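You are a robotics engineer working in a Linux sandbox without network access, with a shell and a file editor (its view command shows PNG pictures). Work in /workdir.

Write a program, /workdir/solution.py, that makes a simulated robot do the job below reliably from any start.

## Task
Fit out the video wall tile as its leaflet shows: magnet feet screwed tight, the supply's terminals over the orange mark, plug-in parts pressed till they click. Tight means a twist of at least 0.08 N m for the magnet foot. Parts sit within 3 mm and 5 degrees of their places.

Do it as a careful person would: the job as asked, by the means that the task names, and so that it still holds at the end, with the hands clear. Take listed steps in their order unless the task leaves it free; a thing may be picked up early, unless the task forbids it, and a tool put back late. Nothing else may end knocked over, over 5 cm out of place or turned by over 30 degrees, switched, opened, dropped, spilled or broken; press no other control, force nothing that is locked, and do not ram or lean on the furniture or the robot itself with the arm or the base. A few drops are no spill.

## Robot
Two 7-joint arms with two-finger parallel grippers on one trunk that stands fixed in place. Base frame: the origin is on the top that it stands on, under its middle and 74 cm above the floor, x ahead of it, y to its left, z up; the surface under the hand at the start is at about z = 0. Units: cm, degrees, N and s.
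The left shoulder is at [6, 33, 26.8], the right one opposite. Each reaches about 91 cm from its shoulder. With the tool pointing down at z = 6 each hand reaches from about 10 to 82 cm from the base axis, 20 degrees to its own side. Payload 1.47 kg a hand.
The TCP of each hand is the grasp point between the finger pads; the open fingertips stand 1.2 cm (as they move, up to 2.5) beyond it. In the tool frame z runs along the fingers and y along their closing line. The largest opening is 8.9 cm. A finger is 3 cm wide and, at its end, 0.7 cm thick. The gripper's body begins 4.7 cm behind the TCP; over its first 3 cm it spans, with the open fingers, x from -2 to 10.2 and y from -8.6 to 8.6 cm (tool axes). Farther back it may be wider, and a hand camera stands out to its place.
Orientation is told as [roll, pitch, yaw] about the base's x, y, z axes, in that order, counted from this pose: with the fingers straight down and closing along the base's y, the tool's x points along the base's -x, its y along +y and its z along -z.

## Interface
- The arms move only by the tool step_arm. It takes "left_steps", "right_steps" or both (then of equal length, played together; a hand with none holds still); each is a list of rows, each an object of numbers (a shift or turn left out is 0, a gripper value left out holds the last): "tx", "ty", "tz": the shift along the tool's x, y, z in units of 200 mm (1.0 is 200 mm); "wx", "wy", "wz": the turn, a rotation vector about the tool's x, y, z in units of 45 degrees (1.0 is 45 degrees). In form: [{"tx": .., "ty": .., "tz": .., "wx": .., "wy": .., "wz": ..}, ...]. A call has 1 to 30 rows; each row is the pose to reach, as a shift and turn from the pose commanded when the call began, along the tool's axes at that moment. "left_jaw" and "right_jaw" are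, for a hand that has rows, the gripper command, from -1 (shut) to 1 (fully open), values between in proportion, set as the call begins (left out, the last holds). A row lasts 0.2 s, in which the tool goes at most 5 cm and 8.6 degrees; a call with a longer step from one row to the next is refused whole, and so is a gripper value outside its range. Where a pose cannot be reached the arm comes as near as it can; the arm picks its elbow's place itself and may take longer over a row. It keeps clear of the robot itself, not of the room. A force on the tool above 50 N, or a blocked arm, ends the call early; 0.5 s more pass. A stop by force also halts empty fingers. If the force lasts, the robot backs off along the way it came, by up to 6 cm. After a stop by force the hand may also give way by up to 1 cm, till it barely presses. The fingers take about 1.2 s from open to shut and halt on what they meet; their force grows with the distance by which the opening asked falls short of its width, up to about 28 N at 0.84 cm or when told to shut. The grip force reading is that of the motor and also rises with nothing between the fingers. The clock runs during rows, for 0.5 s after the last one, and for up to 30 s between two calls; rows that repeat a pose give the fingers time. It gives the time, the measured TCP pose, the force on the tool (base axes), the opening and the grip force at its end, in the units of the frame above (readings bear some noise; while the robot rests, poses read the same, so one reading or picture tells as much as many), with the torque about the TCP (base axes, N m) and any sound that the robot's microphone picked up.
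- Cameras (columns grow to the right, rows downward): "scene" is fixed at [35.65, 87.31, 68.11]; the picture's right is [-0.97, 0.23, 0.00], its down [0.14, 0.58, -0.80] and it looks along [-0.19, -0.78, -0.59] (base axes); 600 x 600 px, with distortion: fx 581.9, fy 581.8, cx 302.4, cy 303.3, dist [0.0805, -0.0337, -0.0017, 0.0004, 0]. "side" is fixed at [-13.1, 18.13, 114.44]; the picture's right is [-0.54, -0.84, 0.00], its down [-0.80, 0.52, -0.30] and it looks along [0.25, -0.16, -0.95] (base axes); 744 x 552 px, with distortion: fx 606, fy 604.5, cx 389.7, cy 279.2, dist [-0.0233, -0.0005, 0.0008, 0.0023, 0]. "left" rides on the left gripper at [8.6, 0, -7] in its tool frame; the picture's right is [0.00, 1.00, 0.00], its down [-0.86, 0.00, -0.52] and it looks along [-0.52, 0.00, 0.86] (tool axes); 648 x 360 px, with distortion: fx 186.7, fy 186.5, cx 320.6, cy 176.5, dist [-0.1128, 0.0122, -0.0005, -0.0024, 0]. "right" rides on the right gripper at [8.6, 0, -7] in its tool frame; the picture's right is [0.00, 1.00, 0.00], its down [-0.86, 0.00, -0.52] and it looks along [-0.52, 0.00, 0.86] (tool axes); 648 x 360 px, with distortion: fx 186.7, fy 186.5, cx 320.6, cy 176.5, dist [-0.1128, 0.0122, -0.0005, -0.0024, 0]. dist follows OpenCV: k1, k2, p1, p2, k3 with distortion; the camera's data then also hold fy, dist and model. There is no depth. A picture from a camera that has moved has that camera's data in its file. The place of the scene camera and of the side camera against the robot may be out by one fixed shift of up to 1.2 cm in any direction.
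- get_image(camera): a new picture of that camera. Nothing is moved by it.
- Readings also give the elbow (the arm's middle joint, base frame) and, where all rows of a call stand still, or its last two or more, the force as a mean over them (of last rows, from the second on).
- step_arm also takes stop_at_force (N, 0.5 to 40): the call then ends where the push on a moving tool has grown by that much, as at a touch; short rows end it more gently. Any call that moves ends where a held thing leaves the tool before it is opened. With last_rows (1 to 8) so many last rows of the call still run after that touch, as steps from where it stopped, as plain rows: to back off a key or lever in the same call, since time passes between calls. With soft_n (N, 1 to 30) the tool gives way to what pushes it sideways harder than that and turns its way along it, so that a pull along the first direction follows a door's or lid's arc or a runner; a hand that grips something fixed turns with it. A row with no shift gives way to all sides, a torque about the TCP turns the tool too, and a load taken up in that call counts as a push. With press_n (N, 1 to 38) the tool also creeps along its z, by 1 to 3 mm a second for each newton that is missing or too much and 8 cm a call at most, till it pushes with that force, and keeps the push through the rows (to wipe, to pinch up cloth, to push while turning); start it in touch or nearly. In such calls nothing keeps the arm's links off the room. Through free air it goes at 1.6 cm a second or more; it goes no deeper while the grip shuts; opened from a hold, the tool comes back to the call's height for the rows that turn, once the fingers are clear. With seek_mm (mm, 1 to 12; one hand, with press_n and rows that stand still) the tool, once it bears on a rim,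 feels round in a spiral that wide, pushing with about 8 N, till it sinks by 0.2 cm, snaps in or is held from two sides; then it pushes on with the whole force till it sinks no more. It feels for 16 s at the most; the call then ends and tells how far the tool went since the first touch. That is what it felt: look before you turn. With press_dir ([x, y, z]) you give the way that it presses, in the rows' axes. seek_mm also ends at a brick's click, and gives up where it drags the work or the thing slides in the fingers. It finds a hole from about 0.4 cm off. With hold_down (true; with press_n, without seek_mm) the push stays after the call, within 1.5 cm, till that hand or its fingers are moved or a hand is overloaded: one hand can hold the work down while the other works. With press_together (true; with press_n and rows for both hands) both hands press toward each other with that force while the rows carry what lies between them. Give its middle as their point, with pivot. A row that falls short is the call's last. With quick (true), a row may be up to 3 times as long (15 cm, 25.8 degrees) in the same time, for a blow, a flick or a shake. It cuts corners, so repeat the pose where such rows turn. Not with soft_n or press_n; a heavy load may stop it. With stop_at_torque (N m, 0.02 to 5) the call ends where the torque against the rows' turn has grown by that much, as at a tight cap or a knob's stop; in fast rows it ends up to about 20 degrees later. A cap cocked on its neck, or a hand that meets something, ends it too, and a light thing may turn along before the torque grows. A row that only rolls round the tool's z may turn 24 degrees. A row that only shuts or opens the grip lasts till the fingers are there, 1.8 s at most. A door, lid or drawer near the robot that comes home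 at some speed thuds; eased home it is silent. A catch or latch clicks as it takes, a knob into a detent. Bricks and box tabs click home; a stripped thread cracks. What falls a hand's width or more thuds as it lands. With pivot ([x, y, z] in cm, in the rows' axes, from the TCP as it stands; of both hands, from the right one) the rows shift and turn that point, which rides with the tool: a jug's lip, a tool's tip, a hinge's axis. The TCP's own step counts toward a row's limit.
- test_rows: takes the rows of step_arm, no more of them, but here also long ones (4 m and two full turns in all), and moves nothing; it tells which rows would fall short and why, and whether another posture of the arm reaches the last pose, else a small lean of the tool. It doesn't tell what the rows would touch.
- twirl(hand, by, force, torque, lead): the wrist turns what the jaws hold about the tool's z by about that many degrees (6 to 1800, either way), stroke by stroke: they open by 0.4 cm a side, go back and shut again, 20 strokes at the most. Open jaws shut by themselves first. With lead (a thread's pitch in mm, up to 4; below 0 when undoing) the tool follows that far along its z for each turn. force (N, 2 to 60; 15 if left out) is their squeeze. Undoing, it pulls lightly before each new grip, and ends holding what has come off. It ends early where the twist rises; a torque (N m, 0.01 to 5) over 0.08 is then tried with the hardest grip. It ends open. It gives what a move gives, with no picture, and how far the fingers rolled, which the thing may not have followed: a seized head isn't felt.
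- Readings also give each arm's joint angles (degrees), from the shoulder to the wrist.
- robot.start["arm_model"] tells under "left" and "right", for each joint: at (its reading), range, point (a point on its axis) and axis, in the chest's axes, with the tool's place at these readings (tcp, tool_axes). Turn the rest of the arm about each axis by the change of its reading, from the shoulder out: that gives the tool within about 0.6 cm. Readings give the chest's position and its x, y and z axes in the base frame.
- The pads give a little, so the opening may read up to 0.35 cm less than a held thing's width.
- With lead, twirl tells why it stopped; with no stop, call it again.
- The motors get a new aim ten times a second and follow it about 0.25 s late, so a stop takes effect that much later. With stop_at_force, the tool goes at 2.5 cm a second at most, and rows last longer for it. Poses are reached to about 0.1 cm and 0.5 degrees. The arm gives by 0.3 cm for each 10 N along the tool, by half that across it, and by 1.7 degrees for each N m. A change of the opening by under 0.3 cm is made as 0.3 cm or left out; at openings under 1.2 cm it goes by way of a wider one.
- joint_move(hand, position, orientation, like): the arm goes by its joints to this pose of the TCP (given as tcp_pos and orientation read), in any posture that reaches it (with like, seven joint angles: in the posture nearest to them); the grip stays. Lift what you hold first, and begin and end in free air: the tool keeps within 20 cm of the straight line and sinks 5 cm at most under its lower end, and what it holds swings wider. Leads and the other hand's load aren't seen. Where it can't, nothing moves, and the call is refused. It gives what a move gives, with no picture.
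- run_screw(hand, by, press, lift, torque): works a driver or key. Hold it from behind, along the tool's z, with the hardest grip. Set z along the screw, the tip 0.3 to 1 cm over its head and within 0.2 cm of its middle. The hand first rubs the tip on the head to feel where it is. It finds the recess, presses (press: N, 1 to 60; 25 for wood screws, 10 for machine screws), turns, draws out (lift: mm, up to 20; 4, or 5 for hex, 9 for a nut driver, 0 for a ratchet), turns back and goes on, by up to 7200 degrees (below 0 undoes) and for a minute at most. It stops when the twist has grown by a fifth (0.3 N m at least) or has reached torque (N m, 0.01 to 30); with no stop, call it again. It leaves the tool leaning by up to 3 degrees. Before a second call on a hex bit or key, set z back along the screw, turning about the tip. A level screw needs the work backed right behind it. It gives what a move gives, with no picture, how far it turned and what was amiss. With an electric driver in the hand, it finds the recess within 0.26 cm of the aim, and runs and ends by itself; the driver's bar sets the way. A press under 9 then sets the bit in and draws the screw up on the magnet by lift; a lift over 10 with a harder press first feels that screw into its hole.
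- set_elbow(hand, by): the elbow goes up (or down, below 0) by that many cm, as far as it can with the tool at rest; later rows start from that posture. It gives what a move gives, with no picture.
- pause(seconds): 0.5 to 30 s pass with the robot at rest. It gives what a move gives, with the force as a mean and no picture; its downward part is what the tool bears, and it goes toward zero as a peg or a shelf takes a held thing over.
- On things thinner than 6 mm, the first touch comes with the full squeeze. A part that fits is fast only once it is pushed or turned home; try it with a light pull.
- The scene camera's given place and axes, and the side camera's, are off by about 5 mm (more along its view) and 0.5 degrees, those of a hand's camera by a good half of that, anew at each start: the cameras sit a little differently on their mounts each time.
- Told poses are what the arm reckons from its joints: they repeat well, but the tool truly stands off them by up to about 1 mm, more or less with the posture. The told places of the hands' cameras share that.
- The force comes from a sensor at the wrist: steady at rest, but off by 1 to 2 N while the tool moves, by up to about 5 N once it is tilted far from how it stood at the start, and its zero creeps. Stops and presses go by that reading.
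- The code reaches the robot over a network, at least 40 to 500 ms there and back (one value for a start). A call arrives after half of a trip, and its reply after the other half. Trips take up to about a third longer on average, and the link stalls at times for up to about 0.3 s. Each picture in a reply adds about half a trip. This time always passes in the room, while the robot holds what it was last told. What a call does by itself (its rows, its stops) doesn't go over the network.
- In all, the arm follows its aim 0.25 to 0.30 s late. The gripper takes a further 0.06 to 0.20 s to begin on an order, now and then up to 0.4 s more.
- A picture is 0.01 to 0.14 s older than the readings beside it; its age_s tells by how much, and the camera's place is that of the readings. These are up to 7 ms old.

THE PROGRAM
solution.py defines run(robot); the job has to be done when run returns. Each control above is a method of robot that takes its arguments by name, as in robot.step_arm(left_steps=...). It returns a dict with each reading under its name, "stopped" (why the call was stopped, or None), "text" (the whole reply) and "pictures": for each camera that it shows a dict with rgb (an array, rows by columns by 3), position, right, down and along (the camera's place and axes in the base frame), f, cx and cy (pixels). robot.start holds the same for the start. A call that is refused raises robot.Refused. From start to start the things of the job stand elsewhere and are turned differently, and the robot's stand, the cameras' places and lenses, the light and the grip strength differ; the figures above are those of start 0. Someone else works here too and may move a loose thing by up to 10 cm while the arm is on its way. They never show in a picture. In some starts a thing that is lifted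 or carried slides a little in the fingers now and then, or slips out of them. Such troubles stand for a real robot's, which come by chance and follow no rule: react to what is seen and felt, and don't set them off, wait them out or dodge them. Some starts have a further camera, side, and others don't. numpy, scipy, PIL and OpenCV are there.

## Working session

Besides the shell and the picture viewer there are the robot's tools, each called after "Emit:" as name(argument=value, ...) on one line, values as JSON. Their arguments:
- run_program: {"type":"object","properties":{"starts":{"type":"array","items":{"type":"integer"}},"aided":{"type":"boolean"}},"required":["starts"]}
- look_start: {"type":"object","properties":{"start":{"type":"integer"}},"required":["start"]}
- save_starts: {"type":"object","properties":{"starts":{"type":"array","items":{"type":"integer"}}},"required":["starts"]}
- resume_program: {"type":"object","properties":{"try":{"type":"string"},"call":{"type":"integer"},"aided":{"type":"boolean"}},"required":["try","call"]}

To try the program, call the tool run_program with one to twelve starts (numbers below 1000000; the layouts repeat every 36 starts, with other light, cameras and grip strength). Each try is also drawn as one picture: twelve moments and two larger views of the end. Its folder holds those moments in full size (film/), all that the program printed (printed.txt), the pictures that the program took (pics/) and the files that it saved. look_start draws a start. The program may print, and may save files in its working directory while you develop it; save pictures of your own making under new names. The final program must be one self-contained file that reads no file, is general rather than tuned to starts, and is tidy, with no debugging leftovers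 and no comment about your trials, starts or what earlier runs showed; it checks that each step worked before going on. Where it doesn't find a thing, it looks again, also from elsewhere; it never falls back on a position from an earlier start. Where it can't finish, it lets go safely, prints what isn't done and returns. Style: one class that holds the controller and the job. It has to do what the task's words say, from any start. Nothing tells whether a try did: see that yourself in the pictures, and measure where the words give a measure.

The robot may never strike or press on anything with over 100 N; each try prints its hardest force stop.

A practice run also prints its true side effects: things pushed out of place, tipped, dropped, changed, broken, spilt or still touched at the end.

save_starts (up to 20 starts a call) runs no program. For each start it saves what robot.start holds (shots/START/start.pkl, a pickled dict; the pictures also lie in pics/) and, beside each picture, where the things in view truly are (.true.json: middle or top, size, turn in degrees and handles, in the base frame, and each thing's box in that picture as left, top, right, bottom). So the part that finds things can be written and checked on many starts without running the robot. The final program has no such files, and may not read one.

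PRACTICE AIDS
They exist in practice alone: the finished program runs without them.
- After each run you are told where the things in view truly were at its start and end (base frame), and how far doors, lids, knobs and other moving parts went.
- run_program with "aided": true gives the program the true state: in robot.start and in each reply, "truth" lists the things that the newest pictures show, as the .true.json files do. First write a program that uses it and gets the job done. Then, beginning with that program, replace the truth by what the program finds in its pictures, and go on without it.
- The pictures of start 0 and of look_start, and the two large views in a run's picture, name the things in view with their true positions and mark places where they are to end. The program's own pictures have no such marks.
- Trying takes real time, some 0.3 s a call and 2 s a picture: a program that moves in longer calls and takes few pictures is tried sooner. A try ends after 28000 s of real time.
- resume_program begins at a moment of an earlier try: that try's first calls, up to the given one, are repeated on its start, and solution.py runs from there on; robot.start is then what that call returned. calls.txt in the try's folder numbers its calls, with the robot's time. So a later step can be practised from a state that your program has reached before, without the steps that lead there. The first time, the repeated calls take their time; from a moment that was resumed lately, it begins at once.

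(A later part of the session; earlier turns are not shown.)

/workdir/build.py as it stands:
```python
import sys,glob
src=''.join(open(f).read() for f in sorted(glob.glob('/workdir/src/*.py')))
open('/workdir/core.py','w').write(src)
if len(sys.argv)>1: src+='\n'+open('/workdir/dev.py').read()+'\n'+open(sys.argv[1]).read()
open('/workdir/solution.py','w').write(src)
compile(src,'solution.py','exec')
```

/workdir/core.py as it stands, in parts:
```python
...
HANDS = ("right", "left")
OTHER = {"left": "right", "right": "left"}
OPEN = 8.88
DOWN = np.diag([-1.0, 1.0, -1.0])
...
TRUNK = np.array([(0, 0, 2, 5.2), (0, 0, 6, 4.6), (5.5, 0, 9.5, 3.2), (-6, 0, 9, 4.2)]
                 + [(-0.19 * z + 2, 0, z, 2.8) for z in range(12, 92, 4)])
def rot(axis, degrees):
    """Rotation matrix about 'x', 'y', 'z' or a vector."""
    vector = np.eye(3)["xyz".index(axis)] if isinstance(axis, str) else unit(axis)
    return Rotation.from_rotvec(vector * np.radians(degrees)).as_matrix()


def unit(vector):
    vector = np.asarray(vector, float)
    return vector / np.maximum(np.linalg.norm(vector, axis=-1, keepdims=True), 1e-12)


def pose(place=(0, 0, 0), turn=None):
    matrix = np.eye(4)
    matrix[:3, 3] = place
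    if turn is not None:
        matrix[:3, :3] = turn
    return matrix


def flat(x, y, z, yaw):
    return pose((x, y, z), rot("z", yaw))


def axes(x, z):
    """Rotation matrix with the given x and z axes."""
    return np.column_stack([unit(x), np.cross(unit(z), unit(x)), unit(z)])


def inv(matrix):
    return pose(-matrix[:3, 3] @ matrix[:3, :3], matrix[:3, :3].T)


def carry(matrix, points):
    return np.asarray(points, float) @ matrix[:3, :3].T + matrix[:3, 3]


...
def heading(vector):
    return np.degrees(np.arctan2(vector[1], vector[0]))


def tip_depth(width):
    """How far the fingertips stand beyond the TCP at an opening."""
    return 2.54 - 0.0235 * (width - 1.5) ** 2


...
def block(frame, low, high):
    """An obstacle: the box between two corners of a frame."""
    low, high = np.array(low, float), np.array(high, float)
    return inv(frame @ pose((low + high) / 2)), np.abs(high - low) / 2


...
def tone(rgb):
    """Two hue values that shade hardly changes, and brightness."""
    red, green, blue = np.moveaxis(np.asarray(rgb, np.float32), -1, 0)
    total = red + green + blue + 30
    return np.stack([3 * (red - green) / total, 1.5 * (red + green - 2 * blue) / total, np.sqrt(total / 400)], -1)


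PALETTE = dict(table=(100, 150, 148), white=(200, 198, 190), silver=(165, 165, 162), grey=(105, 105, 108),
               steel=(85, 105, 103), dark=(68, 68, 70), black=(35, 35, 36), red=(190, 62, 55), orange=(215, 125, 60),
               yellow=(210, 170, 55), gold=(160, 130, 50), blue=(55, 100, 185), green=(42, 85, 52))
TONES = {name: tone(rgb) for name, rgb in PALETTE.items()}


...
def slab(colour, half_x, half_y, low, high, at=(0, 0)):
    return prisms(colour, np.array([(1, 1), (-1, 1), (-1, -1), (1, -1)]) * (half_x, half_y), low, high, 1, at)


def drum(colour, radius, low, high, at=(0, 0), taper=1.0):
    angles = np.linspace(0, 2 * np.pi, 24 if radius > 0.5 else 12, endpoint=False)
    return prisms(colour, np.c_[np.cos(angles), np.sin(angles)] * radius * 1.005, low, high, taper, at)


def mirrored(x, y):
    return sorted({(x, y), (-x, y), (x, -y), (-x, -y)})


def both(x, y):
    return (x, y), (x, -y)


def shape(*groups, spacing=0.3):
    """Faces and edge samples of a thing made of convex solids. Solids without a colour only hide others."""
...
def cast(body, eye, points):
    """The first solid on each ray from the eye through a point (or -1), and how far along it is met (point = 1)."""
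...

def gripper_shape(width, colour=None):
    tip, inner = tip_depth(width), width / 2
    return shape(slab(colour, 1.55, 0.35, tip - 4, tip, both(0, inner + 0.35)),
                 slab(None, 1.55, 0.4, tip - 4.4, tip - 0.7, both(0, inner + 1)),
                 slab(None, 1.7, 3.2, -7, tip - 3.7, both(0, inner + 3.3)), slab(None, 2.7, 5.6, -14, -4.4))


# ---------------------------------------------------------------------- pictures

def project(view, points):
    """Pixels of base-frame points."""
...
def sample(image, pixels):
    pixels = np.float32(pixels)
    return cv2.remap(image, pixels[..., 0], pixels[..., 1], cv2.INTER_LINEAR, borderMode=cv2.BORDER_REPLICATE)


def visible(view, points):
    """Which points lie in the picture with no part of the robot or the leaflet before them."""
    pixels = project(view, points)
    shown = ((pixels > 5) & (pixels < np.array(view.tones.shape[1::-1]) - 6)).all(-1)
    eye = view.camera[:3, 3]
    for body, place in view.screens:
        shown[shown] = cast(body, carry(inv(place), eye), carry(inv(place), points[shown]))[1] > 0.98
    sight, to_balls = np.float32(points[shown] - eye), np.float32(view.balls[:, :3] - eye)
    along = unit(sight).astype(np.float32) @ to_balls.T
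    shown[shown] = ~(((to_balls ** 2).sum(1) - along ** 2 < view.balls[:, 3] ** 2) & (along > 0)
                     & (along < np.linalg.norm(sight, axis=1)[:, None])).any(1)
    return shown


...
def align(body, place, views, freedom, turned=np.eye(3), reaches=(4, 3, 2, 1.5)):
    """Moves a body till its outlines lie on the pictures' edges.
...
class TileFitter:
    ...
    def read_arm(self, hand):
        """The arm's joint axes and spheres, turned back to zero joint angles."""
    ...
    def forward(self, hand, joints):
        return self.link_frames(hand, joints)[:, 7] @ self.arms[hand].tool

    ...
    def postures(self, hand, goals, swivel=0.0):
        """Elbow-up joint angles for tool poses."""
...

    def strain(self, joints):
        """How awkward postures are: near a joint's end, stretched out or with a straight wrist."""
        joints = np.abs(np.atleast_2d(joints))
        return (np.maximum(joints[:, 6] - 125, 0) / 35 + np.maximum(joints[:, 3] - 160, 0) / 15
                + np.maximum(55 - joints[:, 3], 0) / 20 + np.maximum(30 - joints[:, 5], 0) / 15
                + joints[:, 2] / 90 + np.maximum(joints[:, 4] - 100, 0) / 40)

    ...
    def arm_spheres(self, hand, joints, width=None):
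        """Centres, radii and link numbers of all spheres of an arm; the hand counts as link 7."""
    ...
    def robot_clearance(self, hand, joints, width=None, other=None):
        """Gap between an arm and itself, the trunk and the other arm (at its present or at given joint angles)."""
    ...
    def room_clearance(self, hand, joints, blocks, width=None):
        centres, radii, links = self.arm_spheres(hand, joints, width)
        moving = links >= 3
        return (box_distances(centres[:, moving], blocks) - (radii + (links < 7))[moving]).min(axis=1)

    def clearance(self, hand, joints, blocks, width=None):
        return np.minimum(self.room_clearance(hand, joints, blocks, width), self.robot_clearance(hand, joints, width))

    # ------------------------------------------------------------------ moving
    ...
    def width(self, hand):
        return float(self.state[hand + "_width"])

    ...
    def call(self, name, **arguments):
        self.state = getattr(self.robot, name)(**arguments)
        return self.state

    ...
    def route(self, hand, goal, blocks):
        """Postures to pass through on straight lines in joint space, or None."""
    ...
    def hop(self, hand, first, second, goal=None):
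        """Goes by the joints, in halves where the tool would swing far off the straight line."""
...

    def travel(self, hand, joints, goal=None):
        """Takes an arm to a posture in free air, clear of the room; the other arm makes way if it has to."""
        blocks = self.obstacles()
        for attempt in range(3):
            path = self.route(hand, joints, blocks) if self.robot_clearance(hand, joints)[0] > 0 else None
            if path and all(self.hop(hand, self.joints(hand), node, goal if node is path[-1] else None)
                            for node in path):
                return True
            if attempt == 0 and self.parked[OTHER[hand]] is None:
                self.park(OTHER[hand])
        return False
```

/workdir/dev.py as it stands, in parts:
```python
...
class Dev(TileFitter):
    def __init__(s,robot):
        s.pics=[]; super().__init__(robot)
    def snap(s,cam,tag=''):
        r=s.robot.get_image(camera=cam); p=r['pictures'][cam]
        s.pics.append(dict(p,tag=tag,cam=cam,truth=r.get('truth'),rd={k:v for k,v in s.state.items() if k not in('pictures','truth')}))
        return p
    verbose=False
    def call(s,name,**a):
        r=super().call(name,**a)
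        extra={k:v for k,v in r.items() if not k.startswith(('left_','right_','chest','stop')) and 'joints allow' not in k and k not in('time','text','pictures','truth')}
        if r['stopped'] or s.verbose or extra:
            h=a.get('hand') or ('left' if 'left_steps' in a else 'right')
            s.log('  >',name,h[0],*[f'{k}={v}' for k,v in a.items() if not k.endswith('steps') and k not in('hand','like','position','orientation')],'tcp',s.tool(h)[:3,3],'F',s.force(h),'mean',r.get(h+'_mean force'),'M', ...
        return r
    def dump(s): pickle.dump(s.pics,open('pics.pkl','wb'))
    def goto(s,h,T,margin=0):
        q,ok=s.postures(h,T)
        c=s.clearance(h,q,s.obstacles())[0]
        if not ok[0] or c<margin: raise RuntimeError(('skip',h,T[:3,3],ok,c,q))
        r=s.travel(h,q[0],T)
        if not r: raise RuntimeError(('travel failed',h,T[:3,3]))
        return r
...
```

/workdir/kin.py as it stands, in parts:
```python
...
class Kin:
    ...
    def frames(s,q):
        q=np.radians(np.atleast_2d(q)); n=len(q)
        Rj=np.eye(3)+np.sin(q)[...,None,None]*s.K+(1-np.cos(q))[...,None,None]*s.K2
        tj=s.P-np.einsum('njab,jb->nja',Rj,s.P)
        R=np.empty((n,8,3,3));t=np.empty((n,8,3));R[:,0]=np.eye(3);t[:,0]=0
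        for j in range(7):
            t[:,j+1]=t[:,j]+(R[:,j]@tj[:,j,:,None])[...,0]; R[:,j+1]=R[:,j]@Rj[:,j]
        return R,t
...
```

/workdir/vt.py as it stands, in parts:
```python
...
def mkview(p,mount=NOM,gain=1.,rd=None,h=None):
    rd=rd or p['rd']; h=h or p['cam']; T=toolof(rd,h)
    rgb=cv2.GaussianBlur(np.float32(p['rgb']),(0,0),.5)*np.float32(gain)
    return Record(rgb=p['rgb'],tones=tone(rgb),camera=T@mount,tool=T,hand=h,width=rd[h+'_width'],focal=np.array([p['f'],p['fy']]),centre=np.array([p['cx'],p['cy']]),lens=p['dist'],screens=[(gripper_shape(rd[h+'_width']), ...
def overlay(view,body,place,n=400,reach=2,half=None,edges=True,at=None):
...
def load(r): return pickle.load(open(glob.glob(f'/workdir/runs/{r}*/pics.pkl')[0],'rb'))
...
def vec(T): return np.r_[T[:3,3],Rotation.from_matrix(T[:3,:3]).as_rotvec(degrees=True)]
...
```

View /workdir/v/a.png

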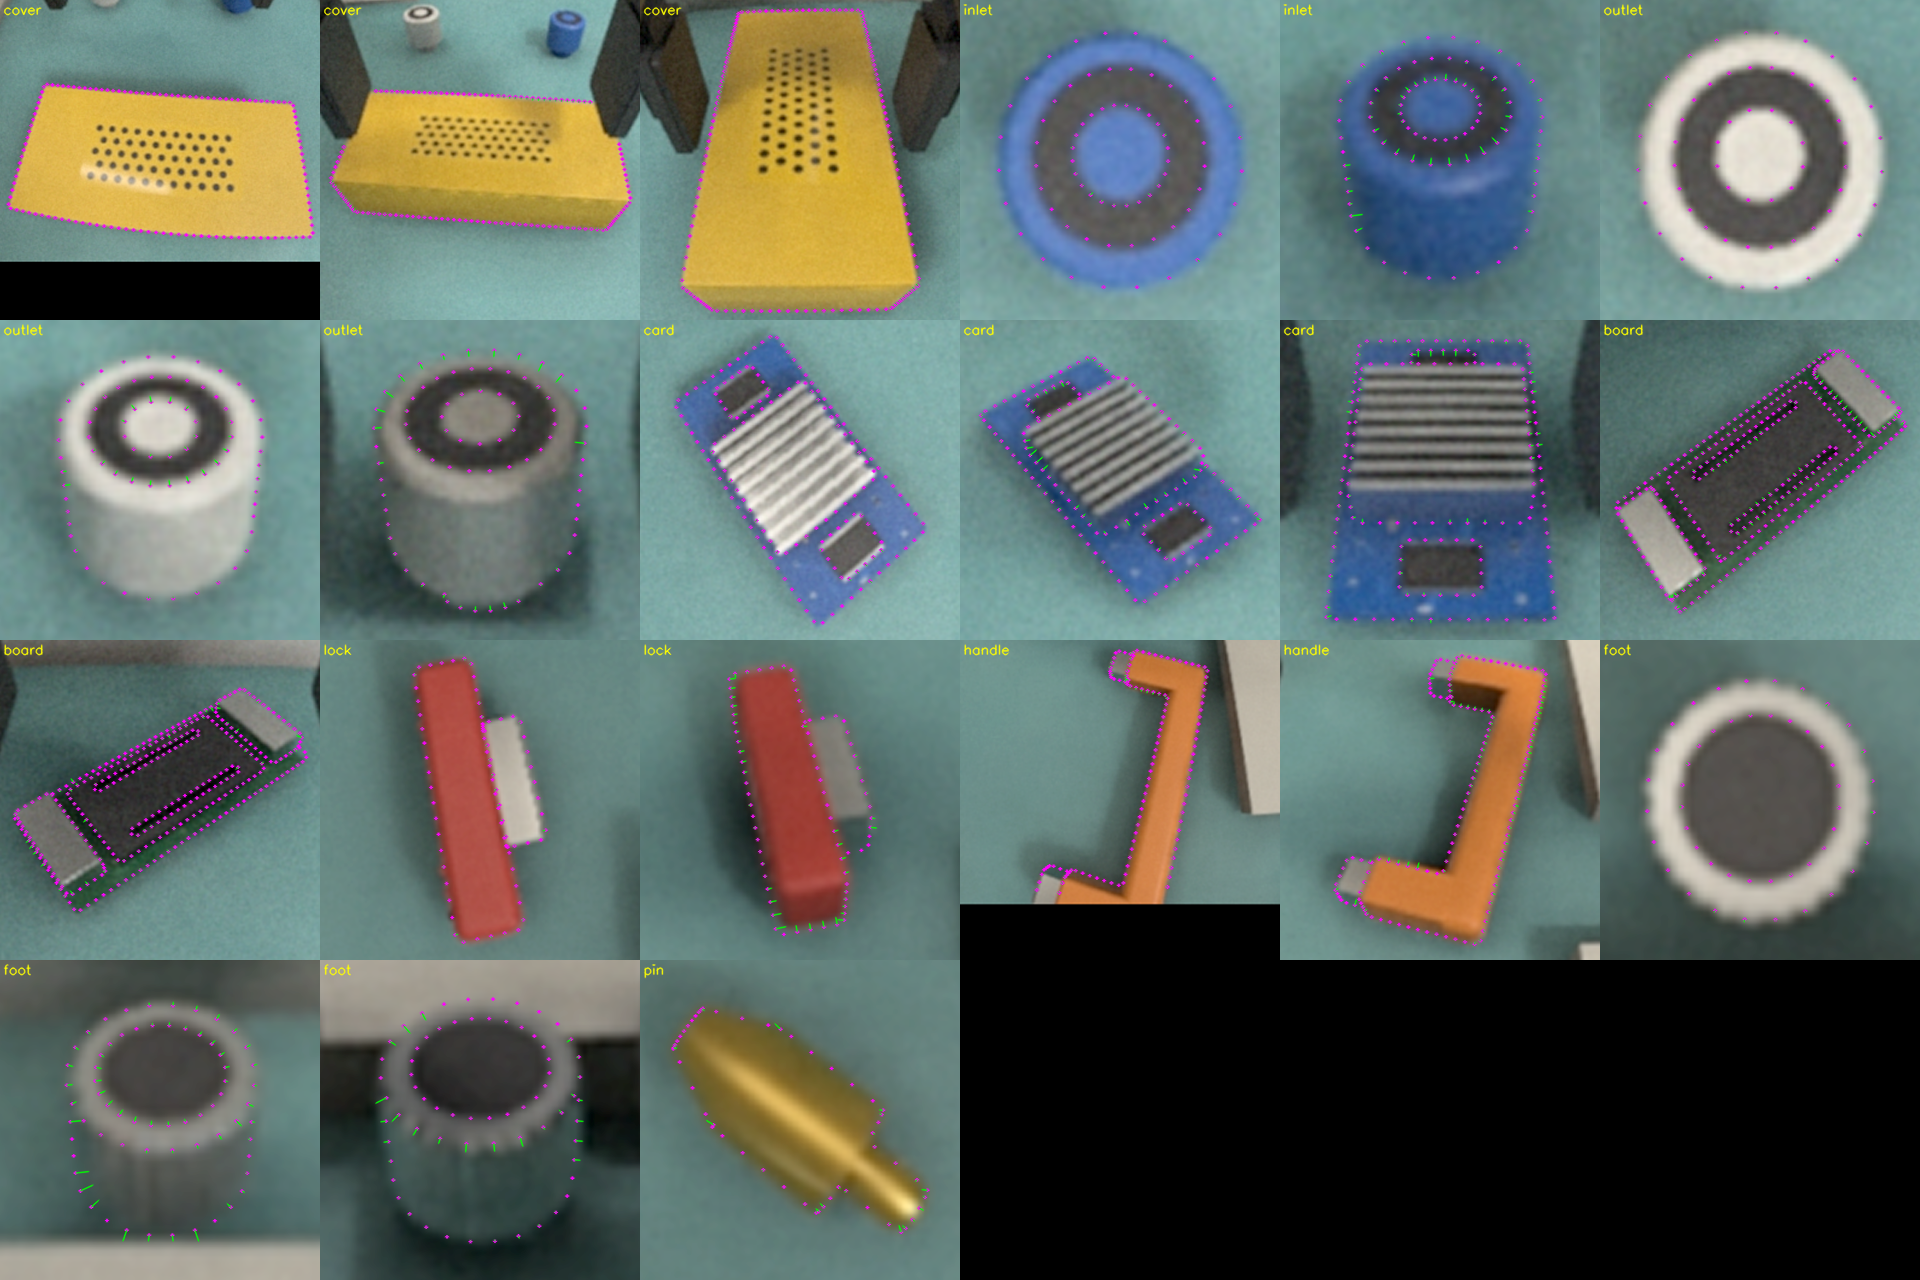

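```bash
cd /workdir
python3 - <<'E'
s=open('src/b_vision.py').read()
i=s.index('def gripper_shape'); j=s.index('# ---------------------------------------------------------------------- pictures')
s=s[:i]+'''def gripper_shape(width):
    """What hides things from the hand's own camera, in the tool frame."""
    tip, inner = tip_depth(width), width / 2
    return shape(slab(None, 1.55, 0.4, tip - 4, tip - 0.05, both(0, inner + 0.38)),
                 slab(None, 1.5, 0.4, tip - 4.4, tip - 0.7, both(0, inner + 1.05)),
                 slab(None, 1.8, 3.3, -7, tip - 3.7, both(0, inner + 3.4)), slab(None, 2.7, 5.6, -14, -4.4))


def top_view(body, rest, scale, margin):
    """A body from above: its tones and where they and the margin round it count, in a square picture."""
    reach = int((np.linalg.norm(carry(rest, body.corners)[:, :2], axis=1).max() + margin) * scale) + 1
    fine = (np.arange(3 * (2 * reach + 1)) - 3 * reach - 1) / (3 * scale)
    points = np.stack([*np.meshgrid(fine, fine), np.zeros((len(fine),) * 2)], -1)
    hit = np.array([cast(body, carry(inv(rest), (0, 0, 300)), carry(inv(rest), row))[0] for row in points])
    counts = (ndimage.distance_transform_edt(hit < 0) <= 3 * scale * margin) & ((hit < 0) | (body.tones[hit, 2] > 0))
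    layers = np.dstack([np.nan_to_num(body.tones[hit]), hit < 0, counts])
    return cv2.resize(np.float32(layers), (2 * reach + 1,) * 2, interpolation=cv2.INTER_AREA)


'''+s[j:]
s+='''

def on_ground(view, corner, size, scale, height):
    """Base-frame points of a level patch of size x size cm; rows go along y."""
    steps = (np.arange(int(size * scale)) + 0.5) / scale
    x, y = np.meshgrid(corner[0] + steps, corner[1] + steps)
    return np.stack([x, y, np.full_like(x, height)], -1)


def search(view, rest, corner, valid, ground, least):
    """Places in a patch of the picture that look like a thing at rest on a ground, each with a score."""
    points = on_ground(view, corner, len(valid), 5, ground.height + rest.height)
    size = (int(len(valid) * rest.scale),) * 2
    shown = cv2.resize(np.float32(valid), size, interpolation=cv2.INTER_LINEAR)
    seen = cv2.resize(sample(view.tones, project(view, points)), size, interpolation=cv2.INTER_AREA)
    seen = np.float32((seen - ground.tone) * TONE_WEIGHTS * shown[..., None])
    pad = len(rest.picture) // 2
    seen = cv2.copyMakeBorder(seen, pad, pad, pad, pad, cv2.BORDER_CONSTANT)
    energy = (seen ** 2).sum(-1)
    scores = []
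    for yaw in rest.yaws:
        layers = cv2.warpAffine(rest.picture, cv2.getRotationMatrix2D((pad, pad), -yaw, 1), rest.picture.shape[:2])
        wanted = np.float32((layers[..., :3] - (1 - layers[..., 3:4]) * ground.tone) * TONE_WEIGHTS)
        counts = np.ascontiguousarray(layers[..., 4])
        overlap = cv2.matchTemplate(seen, wanted * counts[..., None], cv2.TM_CCORR)
        scores.append(2 * overlap / (cv2.matchTemplate(energy, counts, cv2.TM_CCORR)
                                     + (wanted ** 2 * counts[..., None]).sum()))
    best, turn = np.max(scores, axis=0), np.argmax(scores, axis=0)
    peaks = np.argwhere((best == ndimage.maximum_filter(best, pad)) & (best > least))
    return sorted(((float(best[row, column]), flat(*(corner + (np.array([column, row]) + 0.5) / rest.scale),
                                                   ground.height, rest.yaws[turn[row, column]]) @ rest.pose)
                   for row, column in peaks), key=lambda find: -find[0])
'''
s=s.replace("TONES = {name: tone(rgb) for name, rgb in PALETTE.items()}","TONES = {name: tone(rgb) for name, rgb in PALETTE.items()}\nTONE_WEIGHTS = np.float32([1, 1, 1])")
s=s.replace("def on_ground(view, corner,","def on_ground(corner,").replace("on_ground(view, corner,","on_ground(corner,")
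open('src/b_vision.py','w').write(s)
E
cat > src/c_things.py <<'E'


# ---------------------------------------------------------------------- the things of the job

def resting(body, turn=np.eye(3), period=360, sunk=0.0):
    """A way to rest on level ground, and how that looks from above. The look repeats after period degrees."""
    corners = body.corners @ turn.T
    low, high = corners.min(0), corners.max(0)
    place = pose((*-(low + high)[:2] / 2, -low[2] - sunk), turn)
    length = np.linalg.norm((high - low)[:2])
    scale = float(np.clip(round(30 / length), 2, 5))
    return Record(pose=place, scale=scale, height=0.8 * (high - low)[2] - sunk,
                  picture=top_view(body, place, scale, 0.6),
                  yaws=np.arange(0, period or 1, 10 if length > 5 else 20))


MOUNT = pose((8.6, 0, -7), axes((0, 1, 0), (-0.5175, 0, 0.8557)))
OPEN_PADS = shape(slab("black", 1.45, 0.375, -2.95, 1.06, both(0, 4.845)),
                  slab(None, 1.55, 0.4, -3.2, 0.5, both(0, 5.5)), slab(None, 1.7, 3.2, -7, -2.5, both(0, 7.7)))
TABLE = Record(height=0.0, tone=TONES["table"])

# The tile's frame lies on the table under its middle; x runs from the power sockets to the pins' sockets.
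TILE = shape(
    slab("grey", 12.2, 12.2, 0, 2.4),
    slab("grey", 1, 1, 2.4, 3.4, mirrored(10.1, 10.1)), drum("black", 0.21, 3.4, 3.41, mirrored(10.08, 10.08)),
    slab("yellow", 0.87, 0.87, 2.4, 3.4, both(10.65, 5.25)), drum("black", 0.27, 3.4, 3.41, both(10.65, 5.25)),
    slab("grey", 1, 1, 2.4, 3.4, both(7, 4.4)), slab("black", 0.51, 0.51, 3.4, 3.41, both(6.97, 4.39)),
    slab("white", 2.12, 5.24, 2.98, 2.99, (1.4, 0)), slab("black", 1.61, 0.2, 2.99, 3, both(1.4, 4)),
    slab("grey", 1.8, 0.9, 2.4, 3.4, both(0, 10.15)), slab("black", 1.25, 0.51, 3.4, 3.41, both(0, 10.15)),
    slab("grey", 2.45, 0.2, 2.4, 3.6, both(1.4, 5.8)), slab("grey", 2.6, 0.15, 2.4, 3.4, both(-5.2, 7.25)),
    slab("grey", 0.15, 1.85, 2.4, 3.4, both(-2.8, 5.35) + both(-7.6, 5.35)),
    slab("orange", 1.93, 0.63, 2.4, 2.43, (-5.2, -6.1)), slab("blue", 1.52, 1.52, 2.4, 3.4, (-10.2, 4.6)),
    slab("white", 1.52, 1.52, 3.39, 3.4, (-10.2, -4.6)), drum("dark", 0.91, 3.4, 3.41, (-10.2, -4.6)),
    slab(None, 0.2, 12.5, 0, 3, mirrored(12.3, 0)), slab(None, 12.5, 0.2, 0, 3, mirrored(0, 12.3)),
    slab(None, 13.3, 13.3, 0, 0.8), spacing=0.4)
TILE_REST = resting(TILE)
# The leaflet leans away from the tile; its frame lies in the middle of its lower edge, with z up along its face.
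LEAFLET = shape(slab("white", 0.15, 21, 0, 30.5, (0.15, 0)), spacing=1.0)
LEAFLET_PLACE = pose((15.9, 0, 0.1), rot("y", 30))
E
cat > src/e_class.py <<'E'


class TileFitter:
    """Finds the tile and its parts with the hand cameras and fits them one after the other."""

    def __init__(self, robot):
        self.robot = robot
        self.state = robot.start
        self.random = np.random.default_rng(0)
        self.arms = {hand: self.read_arm(hand) for hand in HANDS}
        self.home = {hand: self.home_posture(hand) for hand in HANDS}
        self.cameras = {hand: Record(mount=MOUNT, gain=np.ones(3), frames=[], table=[]) for hand in HANDS}
        self.held = dict.fromkeys(HANDS)
        self.tile = self.leaflet = None

    def log(self, *words):
        print(f"[{self.state['time']:.0f} s]", *words)
E
python3 - <<'E'
s=open('/workdir/src/f_motion.py').read()
s=s.replace('''    def strain(self''','''    def home_posture(self, hand):
        """Where an arm waits: high and out to its own side."""
        bearing = 60 if hand == "left" else -60
        place = self.arms[hand].points[0] + rot("z", bearing) @ (34, 0, 10)
        return self.postures(hand, pose(place, rot("z", bearing + 180) @ DOWN))[0][0]

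    def strain(self''')
s=s.replace('''    def clearance(self, hand, joints, blocks, width=None):
        return np.minimum(self.room_clearance(hand, joints, blocks, width), self.robot_clearance(hand, joints, width))
''','''    def clearance(self, hand, joints, blocks, width=None, other=None):
        return np.minimum(self.room_clearance(hand, joints, blocks, width),
                          self.robot_clearance(hand, joints, width, other))

    def room(self):
        """The table, the wall behind the leaflet, the leaflet and the neighbour's work."""
        blocks = [block(np.eye(4), (-200, -200, -50), (200, 200, 0))]
        if self.tile is None:
            return blocks + [block(np.eye(4), (42, -200, 0), (200, 200, 27)),
                             block(np.eye(4), (62, -200, 0), (200, 200, 200))]
        return blocks + [block(self.tile, (36.3, -200, 0), (200, 200, 200)),
                         block(self.leaflet, (-0.2, -21.3, 0), (1, 21.3, 30.8)),
                         block(self.leaflet @ pose(turn=rot("y", -30)), (10, -21.3, 0), (20, 21.3, 15)),
                         block(self.tile, (-25, 56, 0), (40, 200, 13)), block(self.tile, (12, 56, 0), (40, 200, 27))]

    def obstacles(self):
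        """What a travelling arm keeps away from."""
        blocks = self.room() + [block(np.eye(4), (-200, -200, -50), (200, 200, 3))]
        return blocks + ([] if self.tile is None else [block(self.tile, (-13.5, -13.5, 0), (13.5, 13.5, 5.5))])
''')
i=s.index('    def travel(')
s=s[:i]+'''    def travel(self, hand, joints, goal=None):
        """Takes an arm to a posture through free air."""
        for _ in range(3):
            path = self.route(hand, joints, self.obstacles())
            if path and all(self.hop(hand, self.joints(hand), node, goal if node is path[-1] else None)
                            for node in path):
                return True
        return False

    def park(self, hand):
        return np.abs(self.joints(hand) - self.home[hand]).max() < 10 or self.travel(hand, self.home[hand])

    def go(self, hand, joints, goal=None):
        """Travels once the other arm has made way."""
        self.park(OTHER[hand])
        return self.travel(hand, joints, goal)
'''
open('/workdir/src/f_motion.py','w').write(s)
E
cat > src/g_look.py <<'E'

    # ------------------------------------------------------------------ looking

    def viewpoint(self, hand, joints, other, tool=None):
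        """A hand camera's place and what hides things from it, with the arms in the given postures."""
        tool = self.forward(hand, joints)[0] if tool is None else tool
        picture = self.robot.start["pictures"][hand]
        own, own_radii, links = self.arm_spheres(hand, joints)
        far, far_radii, _ = self.arm_spheres(OTHER[hand], other)
        balls = np.vstack([np.c_[own[0], own_radii][links < 6], np.c_[far[0], far_radii], TRUNK])
        screens = [(gripper_shape(self.width(hand)), tool)] + ([] if self.leaflet is None else [(LEAFLET, self.leaflet)])
        return Record(hand=hand, tool=tool, camera=tool @ self.cameras[hand].mount, screens=screens, balls=balls,
                      focal=np.array([picture["f"], picture["fy"]]), centre=np.array([picture["cx"], picture["cy"]]),
                      lens=picture["dist"], size=np.array(picture["rgb"].shape[1::-1]))

    def take_picture(self, hand):
        self.call("pause", seconds=0.5)
        return self.robot.get_image(camera=hand)["pictures"][hand]["rgb"]

    def see(self, hand):
        rgb = cv2.GaussianBlur(np.float32(self.take_picture(hand)), (0, 0), 0.5)
        if self.width(hand) > OPEN - 0.05 and len(self.cameras[hand].frames) < 8:
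            self.calibrate(hand, rgb)
        view = self.viewpoint(hand, self.joints(hand), self.joints(OTHER[hand]), self.tool(hand))
        view.tones = tone(rgb * np.float32(self.cameras[hand].gain))
        return view

    def calibrate(self, hand, rgb):
        """Takes a camera's colour balance from the table and its seat on the hand from the open fingers."""
        camera = self.cameras[hand]
        camera.frames.append(rgb)
        middle = rgb[20:190:3, 150:500:3].reshape(-1, 3)
        hues = tone(middle)
        camera.table += list(middle[(hues[:, 0] < -0.18) & (hues[:, 1] > -0.4) & (hues[:, 1] < 0.07)])
        if len(camera.table) > 200:
            camera.gain = PALETTE["table"] / np.median(camera.table, axis=0)
        view = self.viewpoint(hand, self.joints(hand), self.joints(OTHER[hand]), np.eye(4))
        view.camera, view.screens, view.balls = MOUNT, [], np.zeros((0, 4))
        view.tones = tone(np.mean(camera.frames, axis=0) * camera.gain)
        pads, support = align(OPEN_PADS, np.eye(4), [view], (0.3, 0.3, 0.3, 0.1, 0.1, 0.3),
                              reaches=(12, 8, 5, 3, 2, 1.5))
        if support > 0.7:
            camera.mount = inv(pads) @ MOUNT

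    def look_at(self, point, distance, hands=HANDS, unlike=None):
        """A picture of a point from as steeply above as can be; with unlike, from another side than that view."""
        point, options = np.array(point, float), []
        back = inv(MOUNT @ pose(distance * unit((0, -0.36, 1))))
        tools = np.array([pose(point, rot("z", yaw) @ rot("x", roll) @ rot("y", -lean) @ DOWN)
                          @ pose(inv(back)[:3, 3] * -1) for yaw in range(0, 360, 30)
                          for lean, roll in ((-8, 0), (10, 0), (28, 0), (0, 25), (0, -25))])
        sights = unit((tools @ MOUNT)[:, :3, 3] - point)
        slant = np.degrees(np.arccos(sights[:, 2])) / 15
        if unlike is not None:
            apart = np.degrees(np.arccos(np.clip(sights @ unit(unlike.camera[:3, 3] - point), -1, 1)))
            slant += np.maximum(35 - apart, 0) / 5
        for hand in hands:
            joints, reached = self.postures(hand, tools)
            cost = slant + self.strain(joints) + np.abs(joints - self.joints(hand)).max(1) / 150
            cost += np.abs(self.joints(OTHER[hand]) - self.home[OTHER[hand]]).max() > 10
            reached &= self.clearance(hand, joints, self.obstacles(), other=self.home[OTHER[hand]]) > 1.5
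            options += [(cost[index], hand, joints[index]) for index in np.flatnonzero(reached)]
        around = point + [(0, 0, 0), (1.5, 0, 0), (-1.5, 0, 0), (0, 1.5, 0), (0, -1.5, 0)]
        for _, hand, joints in sorted(options, key=lambda option: option[0])[:25]:
            if visible(self.viewpoint(hand, joints, self.home[OTHER[hand]]), around).all() and self.go(hand, joints):
                return self.see(hand)
        return None

    @staticmethod
    def patch(view, size):
        """The corner of a square patch of table under a view, and how well each square cm of it is seen."""
        eye, ahead = view.camera[:3, 3], view.camera[:3, :3] @ unit((0, -0.3, 1))
        corner = np.round(eye[:2] + ahead[:2] * eye[2] / max(-ahead[2], 0.7) - size / 2)
        points = on_ground(corner, size, 1, 1.0)
        distance = np.linalg.norm(points - eye, axis=2)
        quality = ((eye[2] - 1) / distance) ** 2 * np.minimum(30 / distance, 1.2)
        return corner, quality * visible(view, points.reshape(-1, 3)).reshape(size, size)

    def find_tile(self):
        """Finds the tile from high up, then measures it and the leaflet from near."""
        for spot in ((32, -15), (32, -40), (32, 10), (32, -65), (32, 35), (50, -15), (15, -15)):
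            view = self.look_at((*spot, 0), 44)
            if view is None:
                continue
            corner, quality = self.patch(view, 90)
            for score, place in search(view, TILE_REST, corner, quality > 0.15, TABLE, 0.45)[:2]:
                near = self.look_at(carry(place, (-4, 0, 2)), 30)
                place, support = align(TILE, place, [near or view], (1, 1, 0, 0, 0, 6), reaches=(8, 6, 4, 3, 2, 1.5))
                self.log("tile", place[:3, 3], heading(place[:3, 0]), score, support)
                if support > 0.45:
                    self.tile, self.leaflet = place, place @ LEAFLET_PLACE
                    return True
        return False
E
sed -i 's/shown = ((pixels > 5) & (pixels < np.array(view.tones.shape\[1::-1\]) - 6)).all(-1)/shown = ((pixels > 5) \& (pixels < view.size - 6)).all(-1)/' src/b_vision.py
sed -i "s/lens=p\['dist'\],/lens=p['dist'],size=np.array([648,360]),/" vt.py
python3 - <<'E'
s=open('/workdir/src/g_look.py').read()
s=s.replace('''        back = inv(MOUNT @ pose(distance * unit((0, -0.36, 1))))
''','''        back = pose(-carry(MOUNT, distance * unit((0, -0.36, 1))))
''').replace('''rot("y", -lean) @ DOWN)
                          @ pose(inv(back)[:3, 3] * -1) for yaw in range(0, 360, 30)
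''','''rot("y", -lean) @ DOWN) @ back
                          for yaw in range(0, 360, 30)
''')
open('/workdir/src/g_look.py','w').write(s)
d=open('/workdir/dev.py').read()
d=d.replace("    verbose=False","    tag=''\n    def take_picture(s,h):\n        s.call('pause',seconds=.5); return s.snap(h,s.tag)['rgb']\n    verbose=False")
open('/workdir/dev.py','w').write(d)
E
cat > fake.py <<'E'
"""kinematic stand-in for the robot, to test planning offline"""
import pickle,copy,numpy as np
from core import *
class Fake:
    class Refused(Exception): pass
    def __init__(s,n):
        s.start=pickle.load(open(f'/workdir/shots/{n}/start.pkl','rb')); s.st=dict(s.start); s.k=TileFitter(s); s.n=0
    def setq(s,h,q):
        T=s.k.forward(h,q)[0]; s.st=dict(s.st); s.st[h+'_joint angles']=list(q); s.st[h+'_tcp_pos']=list(T[:3,3]); s.st[h+'_orientation']=list(Rotation.from_matrix(T[:3,:3]@DOWN).as_euler('xyz',degrees=True)); s.st['stopped']=None; s.st['time']+=2; return s.st
    def joint_move(s,hand,position,orientation,like): s.n+=1; return s.setq(hand,np.array(like))
    def pause(s,seconds): return s.st
    def get_image(s,camera): return dict(pictures=s.start['pictures'])
E
cat > t3.py <<'E'
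from vt import *
t=time.time()
from fake import Fake
from lay import tile_xy
for n in range(0,36):
    r=Fake(n); k=TileFitter(r); o=[]
    for h in HANDS:
        p=r.start['pictures'][h]; k.calibrate(h,cv2.GaussianBlur(np.float32(p['rgb']),(0,0),.5)); o+=[vec(inv(MOUNT)@k.cameras[h].mount)[[0,1,2,5]],k.cameras[h].gain]
    print(n,*o)
    if n%9==0:
        t=time.time(); v=k.look_at((32,-15,0),44); print('  ',v.hand,v.camera[:3,3],v.tool[:3,3],r.n,time.time()-t,k.home)
E
python3 t3.py
```

```text
0 [-0.13  0.04  0.19  0.18] [1.48 1.5  1.55] [-0.13  0.28  0.32  0.26] [1.47 1.55 1.61]
   right [ 30.65 -12.92  43.76] [ 34.48 -19.29  35.8 ] 2 0.10402822494506836 {'right': array([-59.97, -26.11,   0.  , 118.93,   0.  ,  87.18,   0.02]), 'left': array([-60.  , -26.12,  -0.  , 118.94,  -0.  ,  87.17,   0.01])}
1 [-0.15  0.13 -0.14  0.22] [1.1  1.14 1.18] [ 0.22 -0.18  0.36  0.29] [1.35 1.47 1.58]
2 [-0.16 -0.12  0.16  0.05] [1.22 1.22 1.24] [ 0.01 -0.07 -0.   -0.04] [1.05 1.11 1.13]
3 [-0.39 -0.05 -0.03  0.14] [1.13 1.22 1.26] [ 0.13  0.23  0.19 -0.12] [1.27 1.27 1.27]
4 [0.09 0.11 0.38 0.35] [1.58 1.61 1.64] [ 0.02 -0.07  0.19  0.16] [1.52 1.61 1.67]
5 [0.04 0.04 0.32 0.16] [1.33 1.37 1.41] [-0.5   0.13 -0.1  -0.19] [1.25 1.27 1.28]
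6 [ 0.2  -0.06  0.89  0.16] [1.01 1.04 1.08] [-0.24 -0.28 -0.23 -0.09] [1.48 1.52 1.58]
7 [ 0.34  0.13  0.02 -0.13] [1.31 1.34 1.32] [-0.19 -0.4   0.23 -0.38] [1.56 1.56 1.53]
8 [-0.11  0.11  0.01  0.21] [1.44 1.55 1.62] [0.24 0.07 0.05 0.08] [1.41 1.43 1.46]
9 [-0.23  0.29  0.14 -1.13] [1.08 1.11 1.06] [ 0.05  0.25 -0.29 -0.01] [1.89 1.89 1.87]
   left [ 29.84 -16.19  44.29] [ 36.29 -12.52  35.8 ] 2 0.08866286277770996 {'right': array([-60.01, -26.13,  -0.  , 118.93,  -0.  ,  87.2 ,  -0.01]), 'left': array([-60.01, -26.11,  -0.  , 118.92,   0.01,  87.19,   0.01])}
10 [-0.11  0.14 -0.21  0.32] [1.33 1.47 1.58] [-0.17  0.13 -0.63 -0.25] [1.25 1.43 1.61]
11 [ 0.07  0.04 -0.11  0.02] [0.95 0.97 0.98] [ 0.11  0.19 -0.33 -0.04] [1.39 1.49 1.51]
12 [ 0.17 -0.23 -0.1   0.13] [1.23 1.39 1.53] [ 0.17 -0.03 -0.44  0.22] [1.19 1.26 1.35]
13 [-0.29 -0.26 -0.26 -0.2 ] [1.23 1.27 1.35] [ 0.06  0.02 -0.15 -0.27] [1.48 1.58 1.7 ]
14 [ 0.03 -0.17 -0.46 -0.11] [1.31 1.32 1.35] [ 0.37 -0.09 -0.66 -0.18] [1.39 1.43 1.47]
15 [ 0.05 -0.03  0.36 -0.29] [0.86 0.84 0.84] [ 0.13 -0.18  0.06 -0.22] [1.13 1.23 1.29]
16 [-0.14  0.04 -0.38  0.27] [1.37 1.39 1.37] [ 0.13 -0.1  -0.09 -0.06] [1.28 1.28 1.29]
17 [ 0.08  0.11 -0.68 -0.3 ] [1.6  1.56 1.49] [ 0.36 -0.28  0.46  0.34] [1.51 1.55 1.56]
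18 [ 0.05  0.37  0.49 -0.21] [1.18 1.21 1.21] [-0.12 -0.09 -0.43  0.03] [1.12 1.24 1.29]
   right [ 30.25 -13.93  43.62] [ 36.29 -17.48  35.8 ] 3 0.27507805824279785 {'right': array([-60.  , -26.12,  -0.  , 118.94,   0.  ,  87.18,  -0.  ]), 'left': array([-60.  , -26.14,  -0.  , 118.95,   0.  ,  87.19,   0.01])}
19 [-0.16  0.28 -0.08  0.41] [1.39 1.53 1.64] [ 0.09 -0.31 -0.31  0.04] [1.4  1.47 1.55]
20 [ 0.04 -0.02  0.13 -0.23] [1.22 1.26 1.28] [-0.14 -0.24  0.01 -0.03] [1.62 1.64 1.66]
21 [ 0.02  0.21 -0.   -0.09] [1.3  1.37 1.42] [ 0.1  -0.21 -0.12 -0.01] [1.66 1.73 1.79]
22 [-0.   -0.15  0.2   0.14] [1.05 1.06 1.05] [-0.09 -0.    0.07 -0.17] [1.29 1.4  1.46]
23 [ 0.14  0.06 -0.19 -0.27] [0.89 0.99 1.02] [0.13 0.07 0.07 0.04] [1.19 1.25 1.33]
24 [ 0.08 -0.08  0.46  0.13] [1.08 1.19 1.28] [ 0.12  0.1   0.01 -0.17] [0.96 1.08 1.17]
25 [-0.13  0.01  0.38  0.33] [1.65 1.64 1.56] [ 0.12  0.08 -0.01  0.04] [1.3  1.36 1.38]
26 [-0.11 -0.01  0.11 -0.45] [1.25 1.27 1.29] [-0.51  0.05  0.07 -0.26] [1.24 1.31 1.37]
27 [ 0.14 -0.11  0.2   0.04] [1.85 1.88 1.8 ] [-0.1   0.01 -0.02  0.09] [2.01 1.98 1.91]
   right [ 30.82 -12.67  43.69] [ 34.48 -19.29  35.8 ] 2 0.09322428703308105 {'right': array([-59.98, -26.11,   0.  , 118.93,  -0.  ,  87.19,   0.  ]), 'left': array([-60.01, -26.15,  -0.  , 118.95,   0.  ,  87.2 ,   0.  ])}
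28 [ 0.06 -0.04  0.6   0.28] [1.51 1.45 1.42] [ 0.26  0.12 -0.06  0.1 ] [1.25 1.27 1.28]
29 [ 0.01 -0.12  0.28  0.14] [1.11 1.19 1.16] [ 0.15  0.11 -0.22  0.18] [1.7  1.81 1.87]
30 [0.17 0.11 0.02 0.26] [0.92 0.96 0.92] [-0.03  0.14 -0.01  0.09] [1.18 1.24 1.24]
31 [ 0.01 -0.26 -0.47  0.2 ] [1.22 1.26 1.27] [ 0.41  0.2   0.06 -0.09] [1.6  1.68 1.76]
32 [-0.22  0.02  0.22  0.01] [1.3  1.34 1.41] [ 0.01 -0.13 -0.07 -0.18] [1.2  1.29 1.34]
33 [ 0.2   0.15 -0.2   0.22] [1.24 1.37 1.48] [-0.03 -0.   -0.05  0.05] [1.27 1.38 1.48]
34 [-0.21  0.21  0.54 -0.32] [1.5  1.47 1.42] [ 0.15 -0.07  0.28  0.11] [1.66 1.75 1.73]
35 [ 0.03  0.07 -0.79 -0.03] [1.27 1.42 1.55] [ 0.13  0.14 -0.16  0.26] [1.4  1.46 1.53]
```

```bash
cd /workdir && cat > job.py <<'E'
def run(robot):
    s=Dev(robot)
    try:
        s.tag='tile'
        if not s.find_tile(): return
        s.tag='survey'
        for v,us in((-36,(-25,-2,21)),(-12,(-25,)),(12,(-25,)),(36,(-25,-2,21))):
            for u in us:
                if s.look_at(carry(s.tile,(u,v,0)),30) is None: print('none',u,v)
        s.tag='cal'
        for h in('left','right'):
            w=None
            for i in range(2): w=s.look_at(carry(s.tile,(-3,0,3)),17,hands=(h,),unlike=w)
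    finally:
        s.dump(); pickle.dump((s.tile,{h:(c.mount,c.gain) for h,c in s.cameras.items()}),open('cal.pkl','wb'))
E
python3 build.py job.py
```

```text
(no output)
```

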